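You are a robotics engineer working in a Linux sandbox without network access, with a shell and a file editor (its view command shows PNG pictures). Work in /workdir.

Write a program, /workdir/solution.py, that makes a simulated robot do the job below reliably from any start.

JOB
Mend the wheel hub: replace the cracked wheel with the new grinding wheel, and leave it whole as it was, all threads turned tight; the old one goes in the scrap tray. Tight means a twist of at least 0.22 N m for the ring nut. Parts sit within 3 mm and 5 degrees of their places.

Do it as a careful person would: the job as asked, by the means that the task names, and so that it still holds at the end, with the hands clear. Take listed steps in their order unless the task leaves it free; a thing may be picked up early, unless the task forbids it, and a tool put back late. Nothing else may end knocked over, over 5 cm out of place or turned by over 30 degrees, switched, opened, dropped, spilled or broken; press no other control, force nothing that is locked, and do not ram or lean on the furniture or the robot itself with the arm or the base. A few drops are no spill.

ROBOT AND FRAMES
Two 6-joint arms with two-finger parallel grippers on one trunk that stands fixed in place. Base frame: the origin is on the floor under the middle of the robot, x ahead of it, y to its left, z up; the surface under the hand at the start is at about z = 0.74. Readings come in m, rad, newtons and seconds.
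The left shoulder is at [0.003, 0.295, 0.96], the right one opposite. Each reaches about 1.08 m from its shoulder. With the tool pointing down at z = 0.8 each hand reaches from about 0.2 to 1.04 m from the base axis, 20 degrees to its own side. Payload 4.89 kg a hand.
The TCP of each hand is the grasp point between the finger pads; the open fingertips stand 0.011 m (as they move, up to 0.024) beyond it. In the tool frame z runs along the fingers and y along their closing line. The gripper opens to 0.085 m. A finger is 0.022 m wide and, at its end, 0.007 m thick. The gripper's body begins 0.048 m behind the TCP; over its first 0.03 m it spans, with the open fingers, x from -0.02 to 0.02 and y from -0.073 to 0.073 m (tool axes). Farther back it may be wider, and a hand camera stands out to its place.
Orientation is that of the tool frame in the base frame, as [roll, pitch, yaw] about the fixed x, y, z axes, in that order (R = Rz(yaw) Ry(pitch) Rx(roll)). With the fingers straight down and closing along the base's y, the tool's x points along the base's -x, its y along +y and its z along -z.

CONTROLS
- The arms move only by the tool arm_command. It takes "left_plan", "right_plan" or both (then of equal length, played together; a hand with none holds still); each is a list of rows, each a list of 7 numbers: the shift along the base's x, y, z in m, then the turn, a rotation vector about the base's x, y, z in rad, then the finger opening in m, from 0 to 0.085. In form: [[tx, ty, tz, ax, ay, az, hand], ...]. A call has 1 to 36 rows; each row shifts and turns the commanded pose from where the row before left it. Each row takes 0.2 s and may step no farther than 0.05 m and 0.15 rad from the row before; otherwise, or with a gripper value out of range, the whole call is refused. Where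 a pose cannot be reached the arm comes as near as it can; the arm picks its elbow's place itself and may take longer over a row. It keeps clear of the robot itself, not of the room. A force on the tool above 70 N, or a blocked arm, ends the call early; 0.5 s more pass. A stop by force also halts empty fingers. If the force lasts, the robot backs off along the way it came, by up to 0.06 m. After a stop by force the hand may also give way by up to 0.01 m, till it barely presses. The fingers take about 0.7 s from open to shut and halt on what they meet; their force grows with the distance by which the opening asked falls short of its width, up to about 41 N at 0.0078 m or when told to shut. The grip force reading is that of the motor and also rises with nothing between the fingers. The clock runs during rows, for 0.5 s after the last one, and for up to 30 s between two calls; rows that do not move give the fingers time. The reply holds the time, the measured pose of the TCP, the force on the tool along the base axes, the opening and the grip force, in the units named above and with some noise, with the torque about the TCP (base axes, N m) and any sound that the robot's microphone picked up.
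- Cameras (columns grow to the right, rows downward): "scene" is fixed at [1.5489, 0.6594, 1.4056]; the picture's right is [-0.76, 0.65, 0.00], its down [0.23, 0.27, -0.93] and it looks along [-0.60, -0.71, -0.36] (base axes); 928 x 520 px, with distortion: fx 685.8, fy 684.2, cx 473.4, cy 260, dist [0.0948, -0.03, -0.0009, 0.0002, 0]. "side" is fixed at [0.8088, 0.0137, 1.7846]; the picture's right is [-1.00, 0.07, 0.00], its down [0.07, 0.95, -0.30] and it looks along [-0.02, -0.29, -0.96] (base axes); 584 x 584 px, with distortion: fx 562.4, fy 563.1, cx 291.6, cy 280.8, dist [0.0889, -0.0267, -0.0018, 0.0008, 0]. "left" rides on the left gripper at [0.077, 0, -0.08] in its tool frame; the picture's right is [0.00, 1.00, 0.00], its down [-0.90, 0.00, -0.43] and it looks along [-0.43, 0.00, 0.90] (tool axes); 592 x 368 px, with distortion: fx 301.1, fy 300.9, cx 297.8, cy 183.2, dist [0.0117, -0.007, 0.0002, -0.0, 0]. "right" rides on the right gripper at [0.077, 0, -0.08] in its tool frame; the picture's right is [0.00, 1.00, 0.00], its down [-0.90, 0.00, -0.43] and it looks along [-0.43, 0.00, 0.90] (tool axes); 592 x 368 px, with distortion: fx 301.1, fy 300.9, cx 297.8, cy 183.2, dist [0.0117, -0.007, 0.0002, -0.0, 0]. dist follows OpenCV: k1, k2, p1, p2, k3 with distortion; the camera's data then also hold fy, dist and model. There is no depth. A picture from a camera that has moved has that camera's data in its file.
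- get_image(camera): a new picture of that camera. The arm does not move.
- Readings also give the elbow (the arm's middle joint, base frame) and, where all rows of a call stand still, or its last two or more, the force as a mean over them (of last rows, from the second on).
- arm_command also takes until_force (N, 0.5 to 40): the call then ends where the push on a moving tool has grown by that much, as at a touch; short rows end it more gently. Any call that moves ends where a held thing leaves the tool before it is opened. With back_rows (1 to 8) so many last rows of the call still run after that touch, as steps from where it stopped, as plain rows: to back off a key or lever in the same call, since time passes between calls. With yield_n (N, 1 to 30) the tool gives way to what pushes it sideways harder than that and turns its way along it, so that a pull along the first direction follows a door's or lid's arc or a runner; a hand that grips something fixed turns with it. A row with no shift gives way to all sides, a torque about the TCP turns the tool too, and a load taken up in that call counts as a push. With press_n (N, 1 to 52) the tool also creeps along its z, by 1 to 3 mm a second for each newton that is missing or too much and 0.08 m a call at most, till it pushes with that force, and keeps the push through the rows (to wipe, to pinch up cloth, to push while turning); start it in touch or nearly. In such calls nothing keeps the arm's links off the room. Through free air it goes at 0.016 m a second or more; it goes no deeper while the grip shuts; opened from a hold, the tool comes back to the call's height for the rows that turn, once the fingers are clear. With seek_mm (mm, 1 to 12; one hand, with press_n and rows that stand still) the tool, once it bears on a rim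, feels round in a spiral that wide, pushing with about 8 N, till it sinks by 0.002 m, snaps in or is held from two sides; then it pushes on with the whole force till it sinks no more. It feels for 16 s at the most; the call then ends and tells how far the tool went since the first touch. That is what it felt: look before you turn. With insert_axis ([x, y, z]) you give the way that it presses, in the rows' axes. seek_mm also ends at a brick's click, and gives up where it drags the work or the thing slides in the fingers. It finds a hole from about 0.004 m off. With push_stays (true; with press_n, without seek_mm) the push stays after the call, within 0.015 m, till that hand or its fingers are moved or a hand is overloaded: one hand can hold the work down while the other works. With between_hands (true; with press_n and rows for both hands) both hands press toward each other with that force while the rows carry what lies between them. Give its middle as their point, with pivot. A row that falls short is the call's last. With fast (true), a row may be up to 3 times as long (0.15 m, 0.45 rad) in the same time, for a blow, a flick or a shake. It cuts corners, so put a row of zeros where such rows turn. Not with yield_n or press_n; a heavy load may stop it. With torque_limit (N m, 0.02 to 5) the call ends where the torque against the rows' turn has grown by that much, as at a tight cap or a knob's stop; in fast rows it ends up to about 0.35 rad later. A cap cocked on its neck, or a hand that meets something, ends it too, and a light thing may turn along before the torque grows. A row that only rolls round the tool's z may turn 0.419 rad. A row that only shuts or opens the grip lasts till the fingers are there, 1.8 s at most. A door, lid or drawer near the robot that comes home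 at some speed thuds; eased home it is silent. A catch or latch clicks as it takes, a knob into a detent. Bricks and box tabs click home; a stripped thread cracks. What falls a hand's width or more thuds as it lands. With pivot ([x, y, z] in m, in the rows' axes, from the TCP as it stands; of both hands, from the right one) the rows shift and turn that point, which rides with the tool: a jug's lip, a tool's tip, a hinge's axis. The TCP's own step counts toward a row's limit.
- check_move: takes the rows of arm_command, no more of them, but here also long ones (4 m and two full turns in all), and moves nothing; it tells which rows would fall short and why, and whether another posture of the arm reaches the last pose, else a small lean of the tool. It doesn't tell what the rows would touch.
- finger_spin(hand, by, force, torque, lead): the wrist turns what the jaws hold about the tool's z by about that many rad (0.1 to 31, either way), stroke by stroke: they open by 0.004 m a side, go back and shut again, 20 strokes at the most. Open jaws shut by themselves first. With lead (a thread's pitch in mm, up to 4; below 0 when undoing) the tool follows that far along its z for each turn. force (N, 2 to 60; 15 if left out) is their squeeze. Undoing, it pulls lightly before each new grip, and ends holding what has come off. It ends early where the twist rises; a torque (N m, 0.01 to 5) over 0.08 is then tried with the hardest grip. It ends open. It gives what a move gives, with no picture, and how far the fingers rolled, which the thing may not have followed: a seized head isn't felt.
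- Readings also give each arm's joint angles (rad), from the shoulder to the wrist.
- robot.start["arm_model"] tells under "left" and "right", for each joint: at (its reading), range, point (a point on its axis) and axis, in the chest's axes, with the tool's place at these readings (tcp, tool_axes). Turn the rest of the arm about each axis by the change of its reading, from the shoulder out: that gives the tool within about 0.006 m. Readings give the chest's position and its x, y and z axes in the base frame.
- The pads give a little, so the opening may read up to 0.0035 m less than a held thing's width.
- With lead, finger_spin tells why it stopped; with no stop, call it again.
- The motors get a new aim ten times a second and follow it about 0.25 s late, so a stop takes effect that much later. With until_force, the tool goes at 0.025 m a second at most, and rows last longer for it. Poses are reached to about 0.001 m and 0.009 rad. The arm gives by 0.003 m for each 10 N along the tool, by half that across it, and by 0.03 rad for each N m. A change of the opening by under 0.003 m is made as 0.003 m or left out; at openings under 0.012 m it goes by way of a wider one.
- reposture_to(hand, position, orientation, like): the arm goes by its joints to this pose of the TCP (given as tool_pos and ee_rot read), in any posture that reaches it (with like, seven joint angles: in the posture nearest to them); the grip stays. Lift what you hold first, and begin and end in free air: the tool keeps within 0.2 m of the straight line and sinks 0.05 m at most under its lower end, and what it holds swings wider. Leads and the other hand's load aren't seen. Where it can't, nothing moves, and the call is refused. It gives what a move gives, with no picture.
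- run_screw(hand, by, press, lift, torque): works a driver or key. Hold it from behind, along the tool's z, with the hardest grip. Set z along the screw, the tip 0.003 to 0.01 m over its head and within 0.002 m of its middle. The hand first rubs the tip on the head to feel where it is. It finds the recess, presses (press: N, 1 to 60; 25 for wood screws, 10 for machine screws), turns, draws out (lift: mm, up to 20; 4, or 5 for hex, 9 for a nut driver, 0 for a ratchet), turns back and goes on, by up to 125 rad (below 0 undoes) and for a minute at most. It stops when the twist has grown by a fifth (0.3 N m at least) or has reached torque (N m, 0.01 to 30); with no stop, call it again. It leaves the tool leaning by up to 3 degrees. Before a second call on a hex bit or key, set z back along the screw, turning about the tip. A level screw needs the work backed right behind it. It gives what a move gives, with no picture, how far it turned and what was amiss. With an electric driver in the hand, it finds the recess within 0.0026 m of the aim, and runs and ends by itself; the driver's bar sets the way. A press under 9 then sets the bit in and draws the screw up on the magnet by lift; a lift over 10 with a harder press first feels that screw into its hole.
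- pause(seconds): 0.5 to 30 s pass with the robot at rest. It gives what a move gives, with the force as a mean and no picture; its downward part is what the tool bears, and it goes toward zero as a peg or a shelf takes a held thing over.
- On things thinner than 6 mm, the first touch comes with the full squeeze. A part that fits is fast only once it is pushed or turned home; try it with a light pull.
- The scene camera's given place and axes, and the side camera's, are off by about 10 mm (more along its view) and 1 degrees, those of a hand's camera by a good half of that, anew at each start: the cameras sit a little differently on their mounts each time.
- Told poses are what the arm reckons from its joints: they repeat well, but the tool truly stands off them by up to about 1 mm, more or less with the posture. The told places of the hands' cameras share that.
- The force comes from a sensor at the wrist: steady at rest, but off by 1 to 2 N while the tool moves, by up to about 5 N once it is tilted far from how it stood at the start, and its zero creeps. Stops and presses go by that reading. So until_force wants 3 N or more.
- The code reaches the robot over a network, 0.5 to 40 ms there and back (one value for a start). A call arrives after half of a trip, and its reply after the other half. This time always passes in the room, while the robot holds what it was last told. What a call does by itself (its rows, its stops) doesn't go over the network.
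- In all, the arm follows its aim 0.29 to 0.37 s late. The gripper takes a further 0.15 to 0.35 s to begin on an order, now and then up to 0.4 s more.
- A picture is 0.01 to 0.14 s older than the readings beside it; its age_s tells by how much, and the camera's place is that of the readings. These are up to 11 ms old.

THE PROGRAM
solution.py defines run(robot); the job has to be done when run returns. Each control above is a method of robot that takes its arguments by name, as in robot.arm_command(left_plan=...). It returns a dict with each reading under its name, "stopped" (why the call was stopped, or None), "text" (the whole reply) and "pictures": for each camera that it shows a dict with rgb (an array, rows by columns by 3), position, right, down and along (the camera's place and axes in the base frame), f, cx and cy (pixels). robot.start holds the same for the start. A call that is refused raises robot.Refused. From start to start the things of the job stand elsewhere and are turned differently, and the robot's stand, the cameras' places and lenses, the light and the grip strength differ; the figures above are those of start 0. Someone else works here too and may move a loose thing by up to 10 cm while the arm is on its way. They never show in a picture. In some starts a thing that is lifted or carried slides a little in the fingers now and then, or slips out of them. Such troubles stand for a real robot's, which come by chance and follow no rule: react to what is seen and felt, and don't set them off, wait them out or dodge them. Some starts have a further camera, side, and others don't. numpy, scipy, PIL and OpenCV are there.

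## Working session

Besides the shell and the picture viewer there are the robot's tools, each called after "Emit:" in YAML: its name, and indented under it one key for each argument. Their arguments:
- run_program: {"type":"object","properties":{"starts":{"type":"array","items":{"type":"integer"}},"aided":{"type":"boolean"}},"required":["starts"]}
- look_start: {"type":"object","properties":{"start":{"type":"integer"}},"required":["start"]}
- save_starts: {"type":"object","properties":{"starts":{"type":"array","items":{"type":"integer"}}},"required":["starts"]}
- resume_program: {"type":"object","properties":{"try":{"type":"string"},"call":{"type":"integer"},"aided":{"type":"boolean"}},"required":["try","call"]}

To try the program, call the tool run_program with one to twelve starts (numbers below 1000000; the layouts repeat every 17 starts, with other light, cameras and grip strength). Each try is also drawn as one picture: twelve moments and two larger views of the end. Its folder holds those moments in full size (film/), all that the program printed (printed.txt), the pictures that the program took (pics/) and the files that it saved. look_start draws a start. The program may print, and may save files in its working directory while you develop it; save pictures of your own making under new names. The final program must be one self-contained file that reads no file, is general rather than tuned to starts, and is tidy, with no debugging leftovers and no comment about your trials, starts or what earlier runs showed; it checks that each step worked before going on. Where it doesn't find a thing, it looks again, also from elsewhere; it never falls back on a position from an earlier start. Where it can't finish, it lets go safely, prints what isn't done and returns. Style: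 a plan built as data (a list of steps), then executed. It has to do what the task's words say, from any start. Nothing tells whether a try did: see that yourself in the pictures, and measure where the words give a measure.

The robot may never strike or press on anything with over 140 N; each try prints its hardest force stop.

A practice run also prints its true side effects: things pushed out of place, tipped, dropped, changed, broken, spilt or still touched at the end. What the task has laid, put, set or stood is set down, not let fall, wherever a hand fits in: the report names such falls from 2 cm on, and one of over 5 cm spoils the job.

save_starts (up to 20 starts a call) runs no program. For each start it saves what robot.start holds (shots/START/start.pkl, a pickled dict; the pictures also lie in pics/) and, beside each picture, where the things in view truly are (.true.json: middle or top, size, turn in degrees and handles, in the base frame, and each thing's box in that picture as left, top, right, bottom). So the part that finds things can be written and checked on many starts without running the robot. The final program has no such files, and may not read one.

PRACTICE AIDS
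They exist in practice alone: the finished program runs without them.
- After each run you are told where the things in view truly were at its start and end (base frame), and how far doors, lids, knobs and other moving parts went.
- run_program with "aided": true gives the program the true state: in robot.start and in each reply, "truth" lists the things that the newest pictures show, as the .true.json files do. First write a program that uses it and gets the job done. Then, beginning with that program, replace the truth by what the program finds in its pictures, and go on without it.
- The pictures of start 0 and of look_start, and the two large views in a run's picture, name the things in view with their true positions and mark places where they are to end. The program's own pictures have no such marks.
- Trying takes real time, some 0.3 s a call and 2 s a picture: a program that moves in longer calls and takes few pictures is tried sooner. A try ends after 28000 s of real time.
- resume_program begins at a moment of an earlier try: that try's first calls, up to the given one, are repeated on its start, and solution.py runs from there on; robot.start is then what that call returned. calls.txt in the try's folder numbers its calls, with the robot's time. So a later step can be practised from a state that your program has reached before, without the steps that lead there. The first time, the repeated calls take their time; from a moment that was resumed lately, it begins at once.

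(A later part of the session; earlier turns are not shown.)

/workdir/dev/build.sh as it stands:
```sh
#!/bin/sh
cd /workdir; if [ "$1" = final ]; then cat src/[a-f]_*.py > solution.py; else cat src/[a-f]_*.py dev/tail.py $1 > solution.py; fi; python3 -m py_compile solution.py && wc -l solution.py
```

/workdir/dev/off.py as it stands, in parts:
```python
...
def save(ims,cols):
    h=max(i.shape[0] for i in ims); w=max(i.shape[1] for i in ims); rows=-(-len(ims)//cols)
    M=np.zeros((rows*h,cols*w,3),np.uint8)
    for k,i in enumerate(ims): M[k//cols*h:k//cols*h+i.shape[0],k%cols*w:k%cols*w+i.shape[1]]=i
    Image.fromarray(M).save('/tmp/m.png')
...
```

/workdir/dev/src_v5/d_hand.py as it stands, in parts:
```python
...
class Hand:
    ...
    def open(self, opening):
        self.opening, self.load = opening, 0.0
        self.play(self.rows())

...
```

Emit:
run_program:
  starts: [7,12,15,16,3,9]
  aided: true

```text
start 7: the program ran to its end; ended at 486 s after 341 calls; force stops 0; side effects: hub wheel is still touched; picture: runs/048_start7/film.png
truly, at the start (base frame, m): grinding wheel middle [1.09, -0.28, 0.807], turned -180.0 degrees; outer flange middle [0.85, -0.29, 0.834], turned -180.0 degrees; thrust washer middle [0.85, -0.29, 0.847], turned -180.0 degrees; ring nut middle [0.85, -0.29, 0.857], turned -180.0 degrees; nose cap middle [0.85, -0.29, 0.873], turned -180.0 degrees; cracked wheel middle [0.85, -0.29, 0.817], turned -180.0 degrees; hub tray top [0.6, -0.29, 0.744], turned -180.0 degrees; leaflet middle [0.825, -0.533, 0.873], turned -176.0 degrees; scrap tray middle [0.6, -0.29, 0.752], turned -180.0 degrees
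truly, at the end (base frame, m): grinding wheel middle [0.85, -0.29, 0.817], turned -138.0 degrees; outer flange middle [0.343, -0.218, 0.75], turned 176.0 degrees; thrust washer middle [0.431, -0.366, 0.743], turned 179.0 degrees; ring nut middle [0.419, -0.278, 0.747], turned 108.0 degrees; nose cap middle [0.428, -0.19, 0.748], turned -180.0 degrees; cracked wheel middle [0.625, -0.276, 0.751], turned 174.0 degrees; hub tray top [0.6, -0.29, 0.744], turned -180.0 degrees; leaflet middle [0.825, -0.533, 0.873], turned -176.0 degrees; scrap tray middle [0.6, -0.29, 0.752], turned -180.0 degrees
The old wheel isn't where it should be; looking for it.
The new wheel isn't where it should be; looking for it.
The new wheel is on, the hub is whole and tight, and the old wheel is in the tray.

start 12: the program ran to its end; ended at 521 s after 351 calls; force stops 0; side effects: hub wheel is still touched; picture: runs/048_start12/film.png
truly, at the start (base frame, m): grinding wheel middle [1.04, -0.28, 0.807], turned -180.0 degrees; outer flange middle [0.8, -0.29, 0.834], turned -180.0 degrees; thrust washer middle [0.8, -0.29, 0.847], turned -180.0 degrees; ring nut middle [0.8, -0.29, 0.857], turned 180.0 degrees; nose cap middle [0.8, -0.29, 0.873], turned -180.0 degrees; cracked wheel middle [0.8, -0.29, 0.817], turned 180.0 degrees; hub tray top [0.55, -0.29, 0.744], turned -180.0 degrees; scrap tray middle [0.55, -0.29, 0.752], turned -180.0 degrees
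truly, at the end (base frame, m): grinding wheel middle [0.8, -0.29, 0.817], turned 175.0 degrees; outer flange middle [0.356, -0.409, 0.75], turned 178.0 degrees; thrust washer middle [0.338, -0.189, 0.743], turned 180.0 degrees; ring nut middle [0.386, -0.332, 0.747], turned 108.0 degrees; nose cap middle [0.385, -0.253, 0.748], turned -180.0 degrees; cracked wheel middle [0.56, -0.29, 0.751], turned 92.0 degrees; hub tray top [0.55, -0.29, 0.744], turned -180.0 degrees; leaflet middle [0.848, -0.547, 0.873], turned -174.0 degrees; scrap tray middle [0.55, -0.29, 0.752], turned -180.0 degrees
The old wheel isn't where it should be; looking for it.
The new wheel is on, the hub is whole and tight, and the old wheel is in the tray.

start 15: the program ran to its end; ended at 628 s after 459 calls; force stops 0; side effects: hub wheel is still touched; picture: runs/048_start15/film.png
truly, at the start (base frame, m): grinding wheel middle [0.969, 0.431, 0.807], turned -135.0 degrees; outer flange middle [0.806, 0.255, 0.834], turned -135.0 degrees; thrust washer middle [0.806, 0.255, 0.847], turned -135.0 degrees; ring nut middle [0.806, 0.255, 0.857], turned -135.0 degrees; nose cap middle [0.806, 0.255, 0.873], turned -135.0 degrees; cracked wheel middle [0.806, 0.255, 0.817], turned -135.0 degrees; hub tray top [0.629, 0.078, 0.744], turned -135.0 degrees; scrap tray middle [0.629, 0.078, 0.752], turned -135.0 degrees
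truly, at the end (base frame, m): grinding wheel middle [0.806, 0.255, 0.817], turned 106.0 degrees; outer flange middle [0.407, -0.064, 0.75], turned -135.0 degrees; thrust washer middle [0.587, -0.114, 0.743], turned -135.0 degrees; ring nut middle [0.495, -0.047, 0.747], turned -173.0 degrees; nose cap middle [0.435, 0.021, 0.748], turned -136.0 degrees; cracked wheel middle [0.639, 0.073, 0.751], turned 96.0 degrees; hub tray top [0.629, 0.078, 0.744], turned -135.0 degrees; leaflet middle [1.02, 0.099, 0.873], turned -132.0 degrees; scrap tray middle [0.629, 0.078, 0.752], turned -135.0 degrees
The old wheel isn't where it should be; looking for it.
The new wheel isn't where it should be; looking for it.
The new wheel is on, the hub is whole and tight, and the old wheel is in the tray.

start 16: the program ran to its end; ended at 444 s after 323 calls; force stops 0; side effects: hub wheel is still touched; picture: runs/048_start16/film.png
truly, at the start (base frame, m): grinding wheel middle [1.04, -0.28, 0.807], turned -180.0 degrees; outer flange middle [0.8, -0.29, 0.834], turned -180.0 degrees; thrust washer middle [0.8, -0.29, 0.847], turned -180.0 degrees; ring nut middle [0.8, -0.29, 0.857], turned -180.0 degrees; nose cap middle [0.8, -0.29, 0.873], turned -180.0 degrees; cracked wheel middle [0.8, -0.29, 0.817], turned -180.0 degrees; hub tray top [0.55, -0.29, 0.744], turned -180.0 degrees; scrap tray middle [0.55, -0.29, 0.752], turned -180.0 degrees
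truly, at the end (base frame, m): grinding wheel middle [0.8, -0.289, 0.817], turned 174.0 degrees; outer flange middle [0.306, -0.23, 0.75], turned -180.0 degrees; thrust washer middle [0.385, -0.366, 0.743], turned -180.0 degrees; ring nut middle [0.386, -0.277, 0.747], turned 108.0 degrees; nose cap middle [0.386, -0.188, 0.748], turned 180.0 degrees; cracked wheel middle [0.56, -0.293, 0.751], turned 75.0 degrees; hub tray top [0.549, -0.29, 0.744], turned 180.0 degrees; leaflet middle [0.882, -0.529, 0.873], turned 175.0 degrees; scrap tray middle [0.549, -0.29, 0.752], turned 180.0 degrees
The old wheel isn't where it should be; looking for it.
The new wheel is on, the hub is whole and tight, and the old wheel is in the tray.

start 3: the program ran to its end; ended at 515 s after 370 calls; force stops 0; side effects: hub wheel is still touched; picture: runs/048_start3/film.png
truly, at the start (base frame, m): grinding wheel middle [0.969, 0.431, 0.807], turned -135.0 degrees; outer flange middle [0.806, 0.255, 0.834], turned -135.0 degrees; thrust washer middle [0.806, 0.255, 0.847], turned -135.0 degrees; ring nut middle [0.806, 0.255, 0.857], turned -135.0 degrees; nose cap middle [0.806, 0.255, 0.873], turned -135.0 degrees; cracked wheel middle [0.806, 0.255, 0.817], turned -135.0 degrees; hub tray top [0.629, 0.078, 0.744], turned -135.0 degrees; scrap tray middle [0.629, 0.078, 0.752], turned -135.0 degrees
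truly, at the end (base frame, m): grinding wheel middle [0.806, 0.255, 0.817], turned 132.0 degrees; outer flange middle [0.415, -0.058, 0.75], turned -135.0 degrees; thrust washer middle [0.576, -0.11, 0.743], turned -136.0 degrees; ring nut middle [0.508, -0.051, 0.747], turned -173.0 degrees; nose cap middle [0.444, 0.026, 0.748], turned -149.0 degrees; cracked wheel middle [0.607, 0.095, 0.751], turned -126.0 degrees; hub tray top [0.63, 0.078, 0.744], turned -135.0 degrees; leaflet middle [0.938, 0.017, 0.873], turned -138.0 degrees; scrap tray middle [0.63, 0.078, 0.752], turned -135.0 degrees
The cap slipped out of the fingers; looking for it.
The old wheel isn't where it should be; looking for it.
The new wheel isn't where it should be; looking for it.
The new wheel is on, the hub is whole and tight, and the old wheel is in the tray.

start 9: the program ran to its end; ended at 506 s after 387 calls; force stops 0; side effects: hub wheel is still touched; picture: runs/048_start9/film.png
truly, at the start (base frame, m): grinding wheel middle [1.04, -0.23, 0.807], turned -180.0 degrees; outer flange middle [0.8, -0.24, 0.834], turned -180.0 degrees; thrust washer middle [0.8, -0.24, 0.847], turned -180.0 degrees; ring nut middle [0.8, -0.24, 0.857], turned -180.0 degrees; nose cap middle [0.8, -0.24, 0.873], turned -180.0 degrees; cracked wheel middle [0.8, -0.24, 0.817], turned -180.0 degrees; hub tray top [0.55, -0.24, 0.744], turned -180.0 degrees; scrap tray middle [0.55, -0.24, 0.752], turned -180.0 degrees
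truly, at the end (base frame, m): grinding wheel middle [0.801, -0.24, 0.817], turned 21.0 degrees; outer flange middle [0.302, -0.172, 0.75], turned -180.0 degrees; thrust washer middle [0.383, -0.32, 0.743], turned 180.0 degrees; ring nut middle [0.374, -0.231, 0.747], turned 106.0 degrees; nose cap middle [0.386, -0.144, 0.748], turned 180.0 degrees; cracked wheel middle [0.547, -0.239, 0.751], turned 86.0 degrees; hub tray top [0.548, -0.239, 0.744], turned 180.0 degrees; scrap tray middle [0.548, -0.239, 0.752], turned 180.0 degrees; leaflet middle [0.842, -0.548, 0.873], turned 179.0 degrees
The old wheel isn't where it should be; looking for it.
The new wheel isn't where it should be; looking for it.
The new wheel is on, the hub is whole and tight, and the old wheel is in the tray.
```

```bash
cd /workdir; rm -rf dev/src_v6; cp -r src dev/src_v6; dev/build.sh final; grep -n -i -E "truth|pickle|open\(['\"]|start [0-9]|trial|debug|_log" solution.py; python3 -m pyflakes solution.py 2>&1 | head; awk 'length>100' solution.py | wc -l
```

```text
1908 solution.py
python3.13: No module named pyflakes
0
```

Emit:
run_program:
  starts: [1000,1001,1002,1003,1004,1005,1006,1007,1008,1009,1010,1011]

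```text
start 1000: the program ran to its end; ended at 697 s after 461 calls; force stops 0; side effects: none; picture: runs/049_start1000/film.png
truly, at the start (base frame, m): grinding wheel middle [0.933, 0.467, 0.807], turned -135.0 degrees; outer flange middle [0.771, 0.29, 0.834], turned -135.0 degrees; thrust washer middle [0.771, 0.29, 0.847], turned -135.0 degrees; ring nut middle [0.771, 0.29, 0.857], turned -135.0 degrees; nose cap middle [0.771, 0.29, 0.873], turned -135.0 degrees; cracked wheel middle [0.771, 0.29, 0.817], turned -135.0 degrees; hub tray top [0.594, 0.113, 0.744], turned -135.0 degrees; scrap tray middle [0.594, 0.113, 0.752], turned -135.0 degrees
truly, at the end (base frame, m): grinding wheel middle [0.771, 0.29, 0.817], turned -144.0 degrees; outer flange middle [0.77, 0.29, 0.834], turned -136.0 degrees; thrust washer middle [0.771, 0.29, 0.847], turned 162.0 degrees; ring nut middle [0.771, 0.29, 0.857], turned -174.0 degrees; nose cap middle [0.771, 0.29, 0.873], turned -138.0 degrees; cracked wheel middle [0.603, 0.119, 0.751], turned -117.0 degrees; hub tray top [0.594, 0.113, 0.744], turned -135.0 degrees; scrap tray middle [0.594, 0.113, 0.752], turned -135.0 degrees; leaflet middle [0.864, 0.011, 0.873], turned -133.0 degrees
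The washer slipped out of the fingers; looking for it.
The nut holds a twist of 0.39 N m.
The new wheel is on, the hub is whole and tight, and the old wheel is in the tray.

start 1001: the program ran to its end; ended at 652 s after 433 calls; force stops 0; side effects: none; picture: runs/049_start1001/film.png
truly, at the start (base frame, m): grinding wheel middle [0.969, 0.431, 0.807], turned -135.0 degrees; outer flange middle [0.806, 0.255, 0.834], turned -135.0 degrees; thrust washer middle [0.806, 0.255, 0.847], turned -135.0 degrees; ring nut middle [0.806, 0.255, 0.857], turned -135.0 degrees; nose cap middle [0.806, 0.255, 0.873], turned -135.0 degrees; cracked wheel middle [0.806, 0.255, 0.817], turned -135.0 degrees; hub tray top [0.629, 0.078, 0.744], turned -135.0 degrees; scrap tray middle [0.629, 0.078, 0.752], turned -135.0 degrees
truly, at the end (base frame, m): grinding wheel middle [0.806, 0.255, 0.817], turned -144.0 degrees; outer flange middle [0.806, 0.254, 0.834], turned -138.0 degrees; thrust washer middle [0.806, 0.255, 0.847], turned -140.0 degrees; ring nut middle [0.806, 0.255, 0.857], turned -154.0 degrees; nose cap middle [0.806, 0.254, 0.874], turned -148.0 degrees; cracked wheel middle [0.637, 0.073, 0.751], turned -168.0 degrees; hub tray top [0.629, 0.078, 0.744], turned -135.0 degrees; scrap tray middle [0.629, 0.078, 0.752], turned -135.0 degrees; leaflet middle [1.02, 0.099, 0.873], turned -132.0 degrees
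The nut holds a twist of 0.39 N m.
The new wheel is on, the hub is whole and tight, and the old wheel is in the tray.

start 1002: the program ran to its end; ended at 665 s after 455 calls; force stops 0; side effects: none; picture: runs/049_start1002/film.png
truly, at the start (base frame, m): grinding wheel middle [1.04, -0.28, 0.807], turned -180.0 degrees; outer flange middle [0.8, -0.29, 0.834], turned -180.0 degrees; thrust washer middle [0.8, -0.29, 0.847], turned -180.0 degrees; ring nut middle [0.8, -0.29, 0.857], turned -180.0 degrees; nose cap middle [0.8, -0.29, 0.873], turned -180.0 degrees; cracked wheel middle [0.8, -0.29, 0.817], turned -180.0 degrees; hub tray top [0.55, -0.29, 0.744], turned -180.0 degrees; scrap tray middle [0.55, -0.29, 0.752], turned -180.0 degrees
truly, at the end (base frame, m): grinding wheel middle [0.8, -0.289, 0.817], turned 173.0 degrees; outer flange middle [0.8, -0.289, 0.834], turned -180.0 degrees; thrust washer middle [0.799, -0.289, 0.847], turned -173.0 degrees; ring nut middle [0.8, -0.29, 0.857], turned 110.0 degrees; nose cap middle [0.8, -0.29, 0.873], turned 180.0 degrees; cracked wheel middle [0.559, -0.297, 0.751], turned -179.0 degrees; hub tray top [0.55, -0.29, 0.744], turned -180.0 degrees; scrap tray middle [0.55, -0.29, 0.752], turned -180.0 degrees; leaflet middle [0.882, -0.529, 0.873], turned 175.0 degrees
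The washer slipped out of the fingers; looking for it.
The nut holds a twist of 0.39 N m.
The new wheel is on, the hub is whole and tight, and the old wheel is in the tray.

start 1003: the program ran to its end; ended at 650 s after 440 calls; force stops 0; side effects: none; picture: runs/049_start1003/film.png
truly, at the start (base frame, m): grinding wheel middle [1.09, -0.28, 0.807], turned -180.0 degrees; outer flange middle [0.85, -0.29, 0.834], turned -180.0 degrees; thrust washer middle [0.85, -0.29, 0.847], turned -180.0 degrees; ring nut middle [0.85, -0.29, 0.857], turned -180.0 degrees; nose cap middle [0.85, -0.29, 0.873], turned -180.0 degrees; cracked wheel middle [0.85, -0.29, 0.817], turned -180.0 degrees; hub tray top [0.6, -0.29, 0.744], turned -180.0 degrees; scrap tray middle [0.6, -0.29, 0.752], turned -180.0 degrees; leaflet middle [0.784, -0.525, 0.873], turned -177.0 degrees
truly, at the end (base frame, m): grinding wheel middle [0.85, -0.29, 0.817], turned 165.0 degrees; outer flange middle [0.85, -0.29, 0.834], turned 180.0 degrees; thrust washer middle [0.849, -0.289, 0.847], turned 180.0 degrees; ring nut middle [0.85, -0.29, 0.857], turned 106.0 degrees; nose cap middle [0.85, -0.29, 0.873], turned 179.0 degrees; cracked wheel middle [0.614, -0.286, 0.751], turned -131.0 degrees; hub tray top [0.6, -0.29, 0.744], turned -180.0 degrees; scrap tray middle [0.6, -0.29, 0.752], turned -180.0 degrees; leaflet middle [0.784, -0.525, 0.873], turned -177.0 degrees
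The nut holds a twist of 0.57 N m.
The new wheel is on, the hub is whole and tight, and the old wheel is in the tray.

start 1004: the program ran to its end; ended at 755 s after 463 calls; force stops 0; side effects: none; picture: runs/049_start1004/film.png
truly, at the start (base frame, m): grinding wheel middle [1.09, -0.23, 0.807], turned -180.0 degrees; outer flange middle [0.85, -0.24, 0.834], turned -180.0 degrees; thrust washer middle [0.85, -0.24, 0.847], turned -180.0 degrees; ring nut middle [0.85, -0.24, 0.857], turned -180.0 degrees; nose cap middle [0.85, -0.24, 0.873], turned -180.0 degrees; cracked wheel middle [0.85, -0.24, 0.817], turned -180.0 degrees; hub tray top [0.6, -0.24, 0.744], turned -180.0 degrees; scrap tray middle [0.6, -0.24, 0.752], turned -180.0 degrees
truly, at the end (base frame, m): grinding wheel middle [0.85, -0.24, 0.817], turned 161.0 degrees; outer flange middle [0.85, -0.24, 0.834], turned -152.0 degrees; thrust washer middle [0.85, -0.24, 0.847], turned -180.0 degrees; ring nut middle [0.85, -0.24, 0.857], turned 101.0 degrees; nose cap middle [0.85, -0.24, 0.873], turned 179.0 degrees; cracked wheel middle [0.615, -0.235, 0.751], turned -133.0 degrees; hub tray top [0.6, -0.24, 0.744], turned -180.0 degrees; scrap tray middle [0.6, -0.24, 0.752], turned -180.0 degrees; leaflet middle [0.95, -0.489, 0.873], turned -172.0 degrees
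The nut holds a twist of 0.40 N m.
The new wheel is on, the hub is whole and tight, and the old wheel is in the tray.

start 1005: the program ran to its end; ended at 692 s after 458 calls; force stops 0; side effects: none; picture: runs/049_start1005/film.png
truly, at the start (base frame, m): grinding wheel middle [1.04, -0.23, 0.807], turned -180.0 degrees; outer flange middle [0.8, -0.24, 0.834], turned -180.0 degrees; thrust washer middle [0.8, -0.24, 0.847], turned -180.0 degrees; ring nut middle [0.8, -0.24, 0.857], turned 180.0 degrees; nose cap middle [0.8, -0.24, 0.873], turned -180.0 degrees; cracked wheel middle [0.8, -0.24, 0.817], turned 180.0 degrees; hub tray top [0.55, -0.24, 0.744], turned -180.0 degrees; scrap tray middle [0.55, -0.24, 0.752], turned -180.0 degrees; leaflet middle [0.869, -0.487, 0.873], turned -179.0 degrees
truly, at the end (base frame, m): grinding wheel middle [0.801, -0.24, 0.817], turned 172.0 degrees; outer flange middle [0.799, -0.24, 0.834], turned 179.0 degrees; thrust washer middle [0.8, -0.24, 0.847], turned 179.0 degrees; ring nut middle [0.8, -0.24, 0.857], turned 129.0 degrees; nose cap middle [0.8, -0.24, 0.873], turned -180.0 degrees; cracked wheel middle [0.561, -0.247, 0.751], turned -179.0 degrees; hub tray top [0.55, -0.24, 0.744], turned -180.0 degrees; scrap tray middle [0.55, -0.24, 0.752], turned -180.0 degrees; leaflet middle [0.869, -0.487, 0.873], turned -179.0 degrees
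The nut holds a twist of 0.39 N m.
The new wheel is on, the hub is whole and tight, and the old wheel is in the tray.

start 1006: the program ran to its end; ended at 651 s after 425 calls; force stops 0; side effects: none; picture: runs/049_start1006/film.png
truly, at the start (base frame, m): grinding wheel middle [0.969, 0.431, 0.807], turned -135.0 degrees; outer flange middle [0.806, 0.255, 0.834], turned -135.0 degrees; thrust washer middle [0.806, 0.255, 0.847], turned -135.0 degrees; ring nut middle [0.806, 0.255, 0.857], turned -135.0 degrees; nose cap middle [0.806, 0.255, 0.873], turned -135.0 degrees; cracked wheel middle [0.806, 0.255, 0.817], turned -135.0 degrees; hub tray top [0.629, 0.078, 0.744], turned -135.0 degrees; scrap tray middle [0.629, 0.078, 0.752], turned -135.0 degrees
truly, at the end (base frame, m): grinding wheel middle [0.806, 0.255, 0.817], turned -143.0 degrees; outer flange middle [0.807, 0.254, 0.834], turned -136.0 degrees; thrust washer middle [0.806, 0.254, 0.847], turned -178.0 degrees; ring nut middle [0.806, 0.255, 0.857], turned 162.0 degrees; nose cap middle [0.806, 0.255, 0.873], turned -135.0 degrees; cracked wheel middle [0.642, 0.082, 0.751], turned -118.0 degrees; hub tray top [0.629, 0.078, 0.744], turned -135.0 degrees; scrap tray middle [0.629, 0.078, 0.752], turned -135.0 degrees; leaflet middle [0.938, 0.017, 0.873], turned -138.0 degrees
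The nut holds a twist of 0.39 N m.
The new wheel is on, the hub is whole and tight, and the old wheel is in the tray.

start 1007: the program ran to its end; ended at 687 s after 442 calls; force stops 0; side effects: none; picture: runs/049_start1007/film.png
truly, at the start (base frame, m): grinding wheel middle [1.04, -0.23, 0.807], turned -180.0 degrees; outer flange middle [0.8, -0.24, 0.834], turned -180.0 degrees; thrust washer middle [0.8, -0.24, 0.847], turned -180.0 degrees; ring nut middle [0.8, -0.24, 0.857], turned -180.0 degrees; nose cap middle [0.8, -0.24, 0.873], turned -180.0 degrees; cracked wheel middle [0.8, -0.24, 0.817], turned -180.0 degrees; hub tray top [0.55, -0.24, 0.744], turned -180.0 degrees; leaflet middle [0.84, -0.503, 0.873], turned -173.0 degrees; scrap tray middle [0.55, -0.24, 0.752], turned -180.0 degrees
truly, at the end (base frame, m): grinding wheel middle [0.8, -0.239, 0.817], turned 170.0 degrees; outer flange middle [0.8, -0.239, 0.834], turned 180.0 degrees; thrust washer middle [0.801, -0.24, 0.847], turned 180.0 degrees; ring nut middle [0.8, -0.24, 0.857], turned 80.0 degrees; nose cap middle [0.8, -0.24, 0.873], turned 180.0 degrees; cracked wheel middle [0.559, -0.241, 0.751], turned -143.0 degrees; hub tray top [0.55, -0.24, 0.744], turned -180.0 degrees; scrap tray middle [0.55, -0.24, 0.752], turned -180.0 degrees; leaflet middle [0.84, -0.503, 0.873], turned -173.0 degrees
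The nut holds a twist of 0.41 N m.
The new wheel is on, the hub is whole and tight, and the old wheel is in the tray.

start 1008: the program ran to its end; ended at 695 s after 465 calls; force stops 0; side effects: none; picture: runs/049_start1008/film.png
truly, at the start (base frame, m): grinding wheel middle [1.04, -0.23, 0.807], turned -180.0 degrees; outer flange middle [0.8, -0.24, 0.834], turned -180.0 degrees; thrust washer middle [0.8, -0.24, 0.847], turned -180.0 degrees; ring nut middle [0.8, -0.24, 0.857], turned -180.0 degrees; nose cap middle [0.8, -0.24, 0.873], turned -180.0 degrees; cracked wheel middle [0.8, -0.24, 0.817], turned -180.0 degrees; hub tray top [0.55, -0.24, 0.744], turned -180.0 degrees; leaflet middle [0.758, -0.491, 0.873], turned 175.0 degrees; scrap tray middle [0.55, -0.24, 0.752], turned -180.0 degrees
truly, at the end (base frame, m): grinding wheel middle [0.801, -0.239, 0.817], turned 172.0 degrees; outer flange middle [0.8, -0.24, 0.834], turned -180.0 degrees; thrust washer middle [0.801, -0.24, 0.847], turned 180.0 degrees; ring nut middle [0.8, -0.24, 0.857], turned 105.0 degrees; nose cap middle [0.8, -0.24, 0.873], turned 168.0 degrees; cracked wheel middle [0.561, -0.238, 0.751], turned -134.0 degrees; hub tray top [0.55, -0.24, 0.744], turned -180.0 degrees; scrap tray middle [0.55, -0.24, 0.752], turned -180.0 degrees; leaflet middle [0.758, -0.491, 0.873], turned 175.0 degrees
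The nut slipped out of the fingers; looking for it.
The nut holds a twist of 0.39 N m.
The new wheel is on, the hub is whole and tight, and the old wheel is in the tray.

start 1009: the program ran to its end; ended at 680 s after 431 calls; force stops 0; side effects: none; picture: runs/049_start1009/film.png
truly, at the start (base frame, m): grinding wheel middle [1.04, -0.33, 0.807], turned -180.0 degrees; outer flange middle [0.8, -0.34, 0.834], turned -180.0 degrees; thrust washer middle [0.8, -0.34, 0.847], turned -180.0 degrees; ring nut middle [0.8, -0.34, 0.857], turned -180.0 degrees; nose cap middle [0.8, -0.34, 0.873], turned -180.0 degrees; cracked wheel middle [0.8, -0.34, 0.817], turned -180.0 degrees; hub tray top [0.55, -0.34, 0.744], turned -180.0 degrees; leaflet middle [0.863, -0.591, 0.873], turned -173.0 degrees; scrap tray middle [0.55, -0.34, 0.752], turned -180.0 degrees
truly, at the end (base frame, m): grinding wheel middle [0.8, -0.34, 0.817], turned 167.0 degrees; outer flange middle [0.8, -0.339, 0.834], turned -180.0 degrees; thrust washer middle [0.8, -0.34, 0.847], turned 179.0 degrees; ring nut middle [0.8, -0.34, 0.857], turned 109.0 degrees; nose cap middle [0.8, -0.34, 0.873], turned 179.0 degrees; cracked wheel middle [0.555, -0.343, 0.751], turned 176.0 degrees; hub tray top [0.55, -0.34, 0.744], turned -180.0 degrees; scrap tray middle [0.55, -0.34, 0.752], turned -180.0 degrees; leaflet middle [0.863, -0.591, 0.873], turned -173.0 degrees
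The nut holds a twist of 0.45 N m.
The new wheel is on, the hub is whole and tight, and the old wheel is in the tray.

start 1010: the program ran to its end; ended at 717 s after 451 calls; force stops 0; side effects: none; picture: runs/049_start1010/film.png
truly, at the start (base frame, m): grinding wheel middle [1.09, -0.28, 0.807], turned -180.0 degrees; outer flange middle [0.85, -0.29, 0.834], turned -180.0 degrees; thrust washer middle [0.85, -0.29, 0.847], turned -180.0 degrees; ring nut middle [0.85, -0.29, 0.857], turned -180.0 degrees; nose cap middle [0.85, -0.29, 0.873], turned -180.0 degrees; cracked wheel middle [0.85, -0.29, 0.817], turned -180.0 degrees; hub tray top [0.6, -0.29, 0.744], turned -180.0 degrees; scrap tray middle [0.6, -0.29, 0.752], turned -180.0 degrees; leaflet middle [0.825, -0.533, 0.873], turned -176.0 degrees
truly, at the end (base frame, m): grinding wheel middle [0.85, -0.29, 0.817], turned 162.0 degrees; outer flange middle [0.85, -0.29, 0.834], turned 171.0 degrees; thrust washer middle [0.849, -0.289, 0.847], turned 176.0 degrees; ring nut middle [0.85, -0.29, 0.857], turned 111.0 degrees; nose cap middle [0.85, -0.29, 0.873], turned -180.0 degrees; cracked wheel middle [0.611, -0.284, 0.751], turned -127.0 degrees; hub tray top [0.6, -0.29, 0.744], turned -180.0 degrees; scrap tray middle [0.6, -0.29, 0.752], turned -180.0 degrees; leaflet middle [0.825, -0.533, 0.873], turned -176.0 degrees
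The flange slipped out of the fingers; looking for it.
The nut holds a twist of 0.40 N m.
The new wheel is on, the hub is whole and tight, and the old wheel is in the tray.

start 1011: the program ran to its end; ended at 670 s after 431 calls; force stops 0; side effects: none; picture: runs/049_start1011/film.png
truly, at the start (base frame, m): grinding wheel middle [1.09, -0.28, 0.807], turned -180.0 degrees; outer flange middle [0.85, -0.29, 0.834], turned -180.0 degrees; thrust washer middle [0.85, -0.29, 0.847], turned -180.0 degrees; ring nut middle [0.85, -0.29, 0.857], turned -180.0 degrees; nose cap middle [0.85, -0.29, 0.873], turned -180.0 degrees; cracked wheel middle [0.85, -0.29, 0.817], turned -180.0 degrees; hub tray top [0.6, -0.29, 0.744], turned -180.0 degrees; leaflet middle [0.749, -0.518, 0.873], turned -178.0 degrees; scrap tray middle [0.6, -0.29, 0.752], turned -180.0 degrees
truly, at the end (base frame, m): grinding wheel middle [0.85, -0.29, 0.817], turned 165.0 degrees; outer flange middle [0.85, -0.29, 0.834], turned -180.0 degrees; thrust washer middle [0.85, -0.289, 0.847], turned 180.0 degrees; ring nut middle [0.85, -0.29, 0.857], turned 111.0 degrees; nose cap middle [0.85, -0.29, 0.873], turned 179.0 degrees; cracked wheel middle [0.609, -0.287, 0.751], turned -131.0 degrees; hub tray top [0.599, -0.29, 0.744], turned 180.0 degrees; scrap tray middle [0.599, -0.29, 0.752], turned 180.0 degrees; leaflet middle [0.749, -0.518, 0.873], turned -178.0 degrees
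The nut holds a twist of 0.39 N m.
The new wheel is on, the hub is whole and tight, and the old wheel is in the tray.
```

View /workdir/runs/049_start1000/film.png

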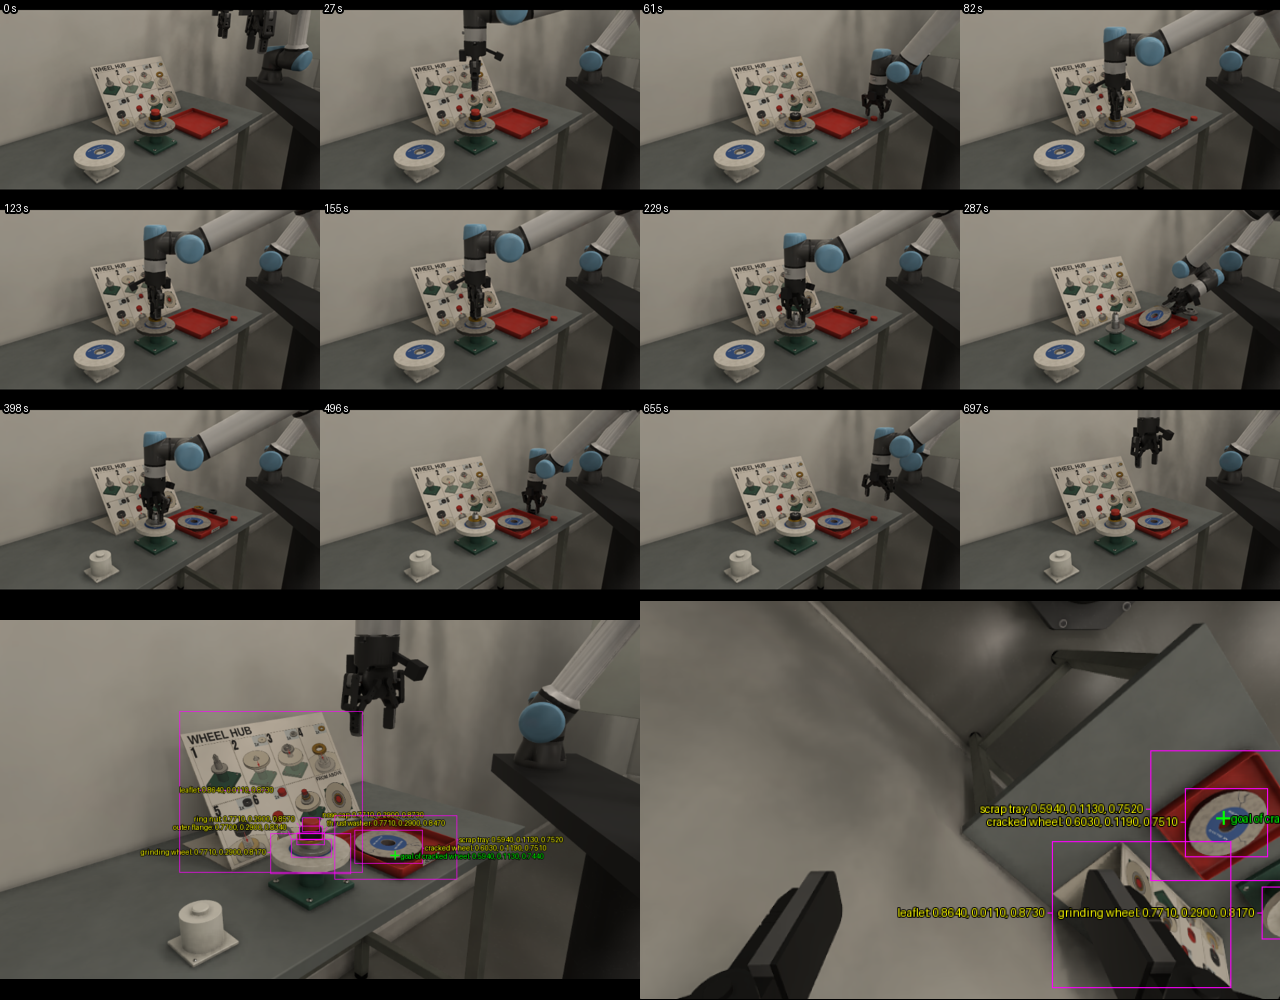

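```bash
cd /workdir; ls runs/049_start1000 runs/049_start1000/film; ls runs/049_start1000/pics | tail -4; for d in runs/049_*; do echo $d $(grep -c -i "thud" $d/calls.txt) $(grep -i -c crack $d/calls.txt); done; tail -3 runs/049_start1000/calls.txt | cut -c1-300
```

```text
runs/049_start1000:
calls.txt
film
film.png
pics
printed.txt
solution.py

runs/049_start1000/film:
00_0s.png
01_27s.png
02_61s.png
03_82s.png
04_123s.png
05_155s.png
06_229s.png
07_287s.png
08_398s.png
09_496s.png
10_655s.png
11_697s.png
492_left.json
492_left.png
511_left.json
511_left.png
runs/049_start1000 0 0
runs/049_start1001 0 0
runs/049_start1002 0 0
runs/049_start1003 0 0
runs/049_start1004 0 0
runs/049_start1005 0 0
runs/049_start1006 0 0
runs/049_start1007 0 0
runs/049_start1008 0 0
runs/049_start1009 0 0
runs/049_start1010 0 0
runs/049_start1011 0 0
459 693.4 s check_move
460 696.9 s arm_command
461 697.0 s get_image
```

```bash
cd /workdir; rm -f /tmp/m.png; python3 - <<'EOF'
import glob
from PIL import Image, ImageDraw
ds=sorted(glob.glob('runs/049_*'))
M=Image.new('RGB',(592*3,368*4))
for i,d in enumerate(ds):
    p=sorted(glob.glob(d+'/pics/*.png'))[-1]
    im=Image.open(p).convert('RGB'); ImageDraw.Draw(im).text((4,4),d[-4:],fill=(255,255,0))
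    M.paste(im,(592*(i%3),368*(i//3)))
M.save('/tmp/m.png')
im=Image.open('runs/049_start1000/film/11_697s.png'); print(im.size)
EOF
ls pics | head -20
```

```text
(640, 400)
```

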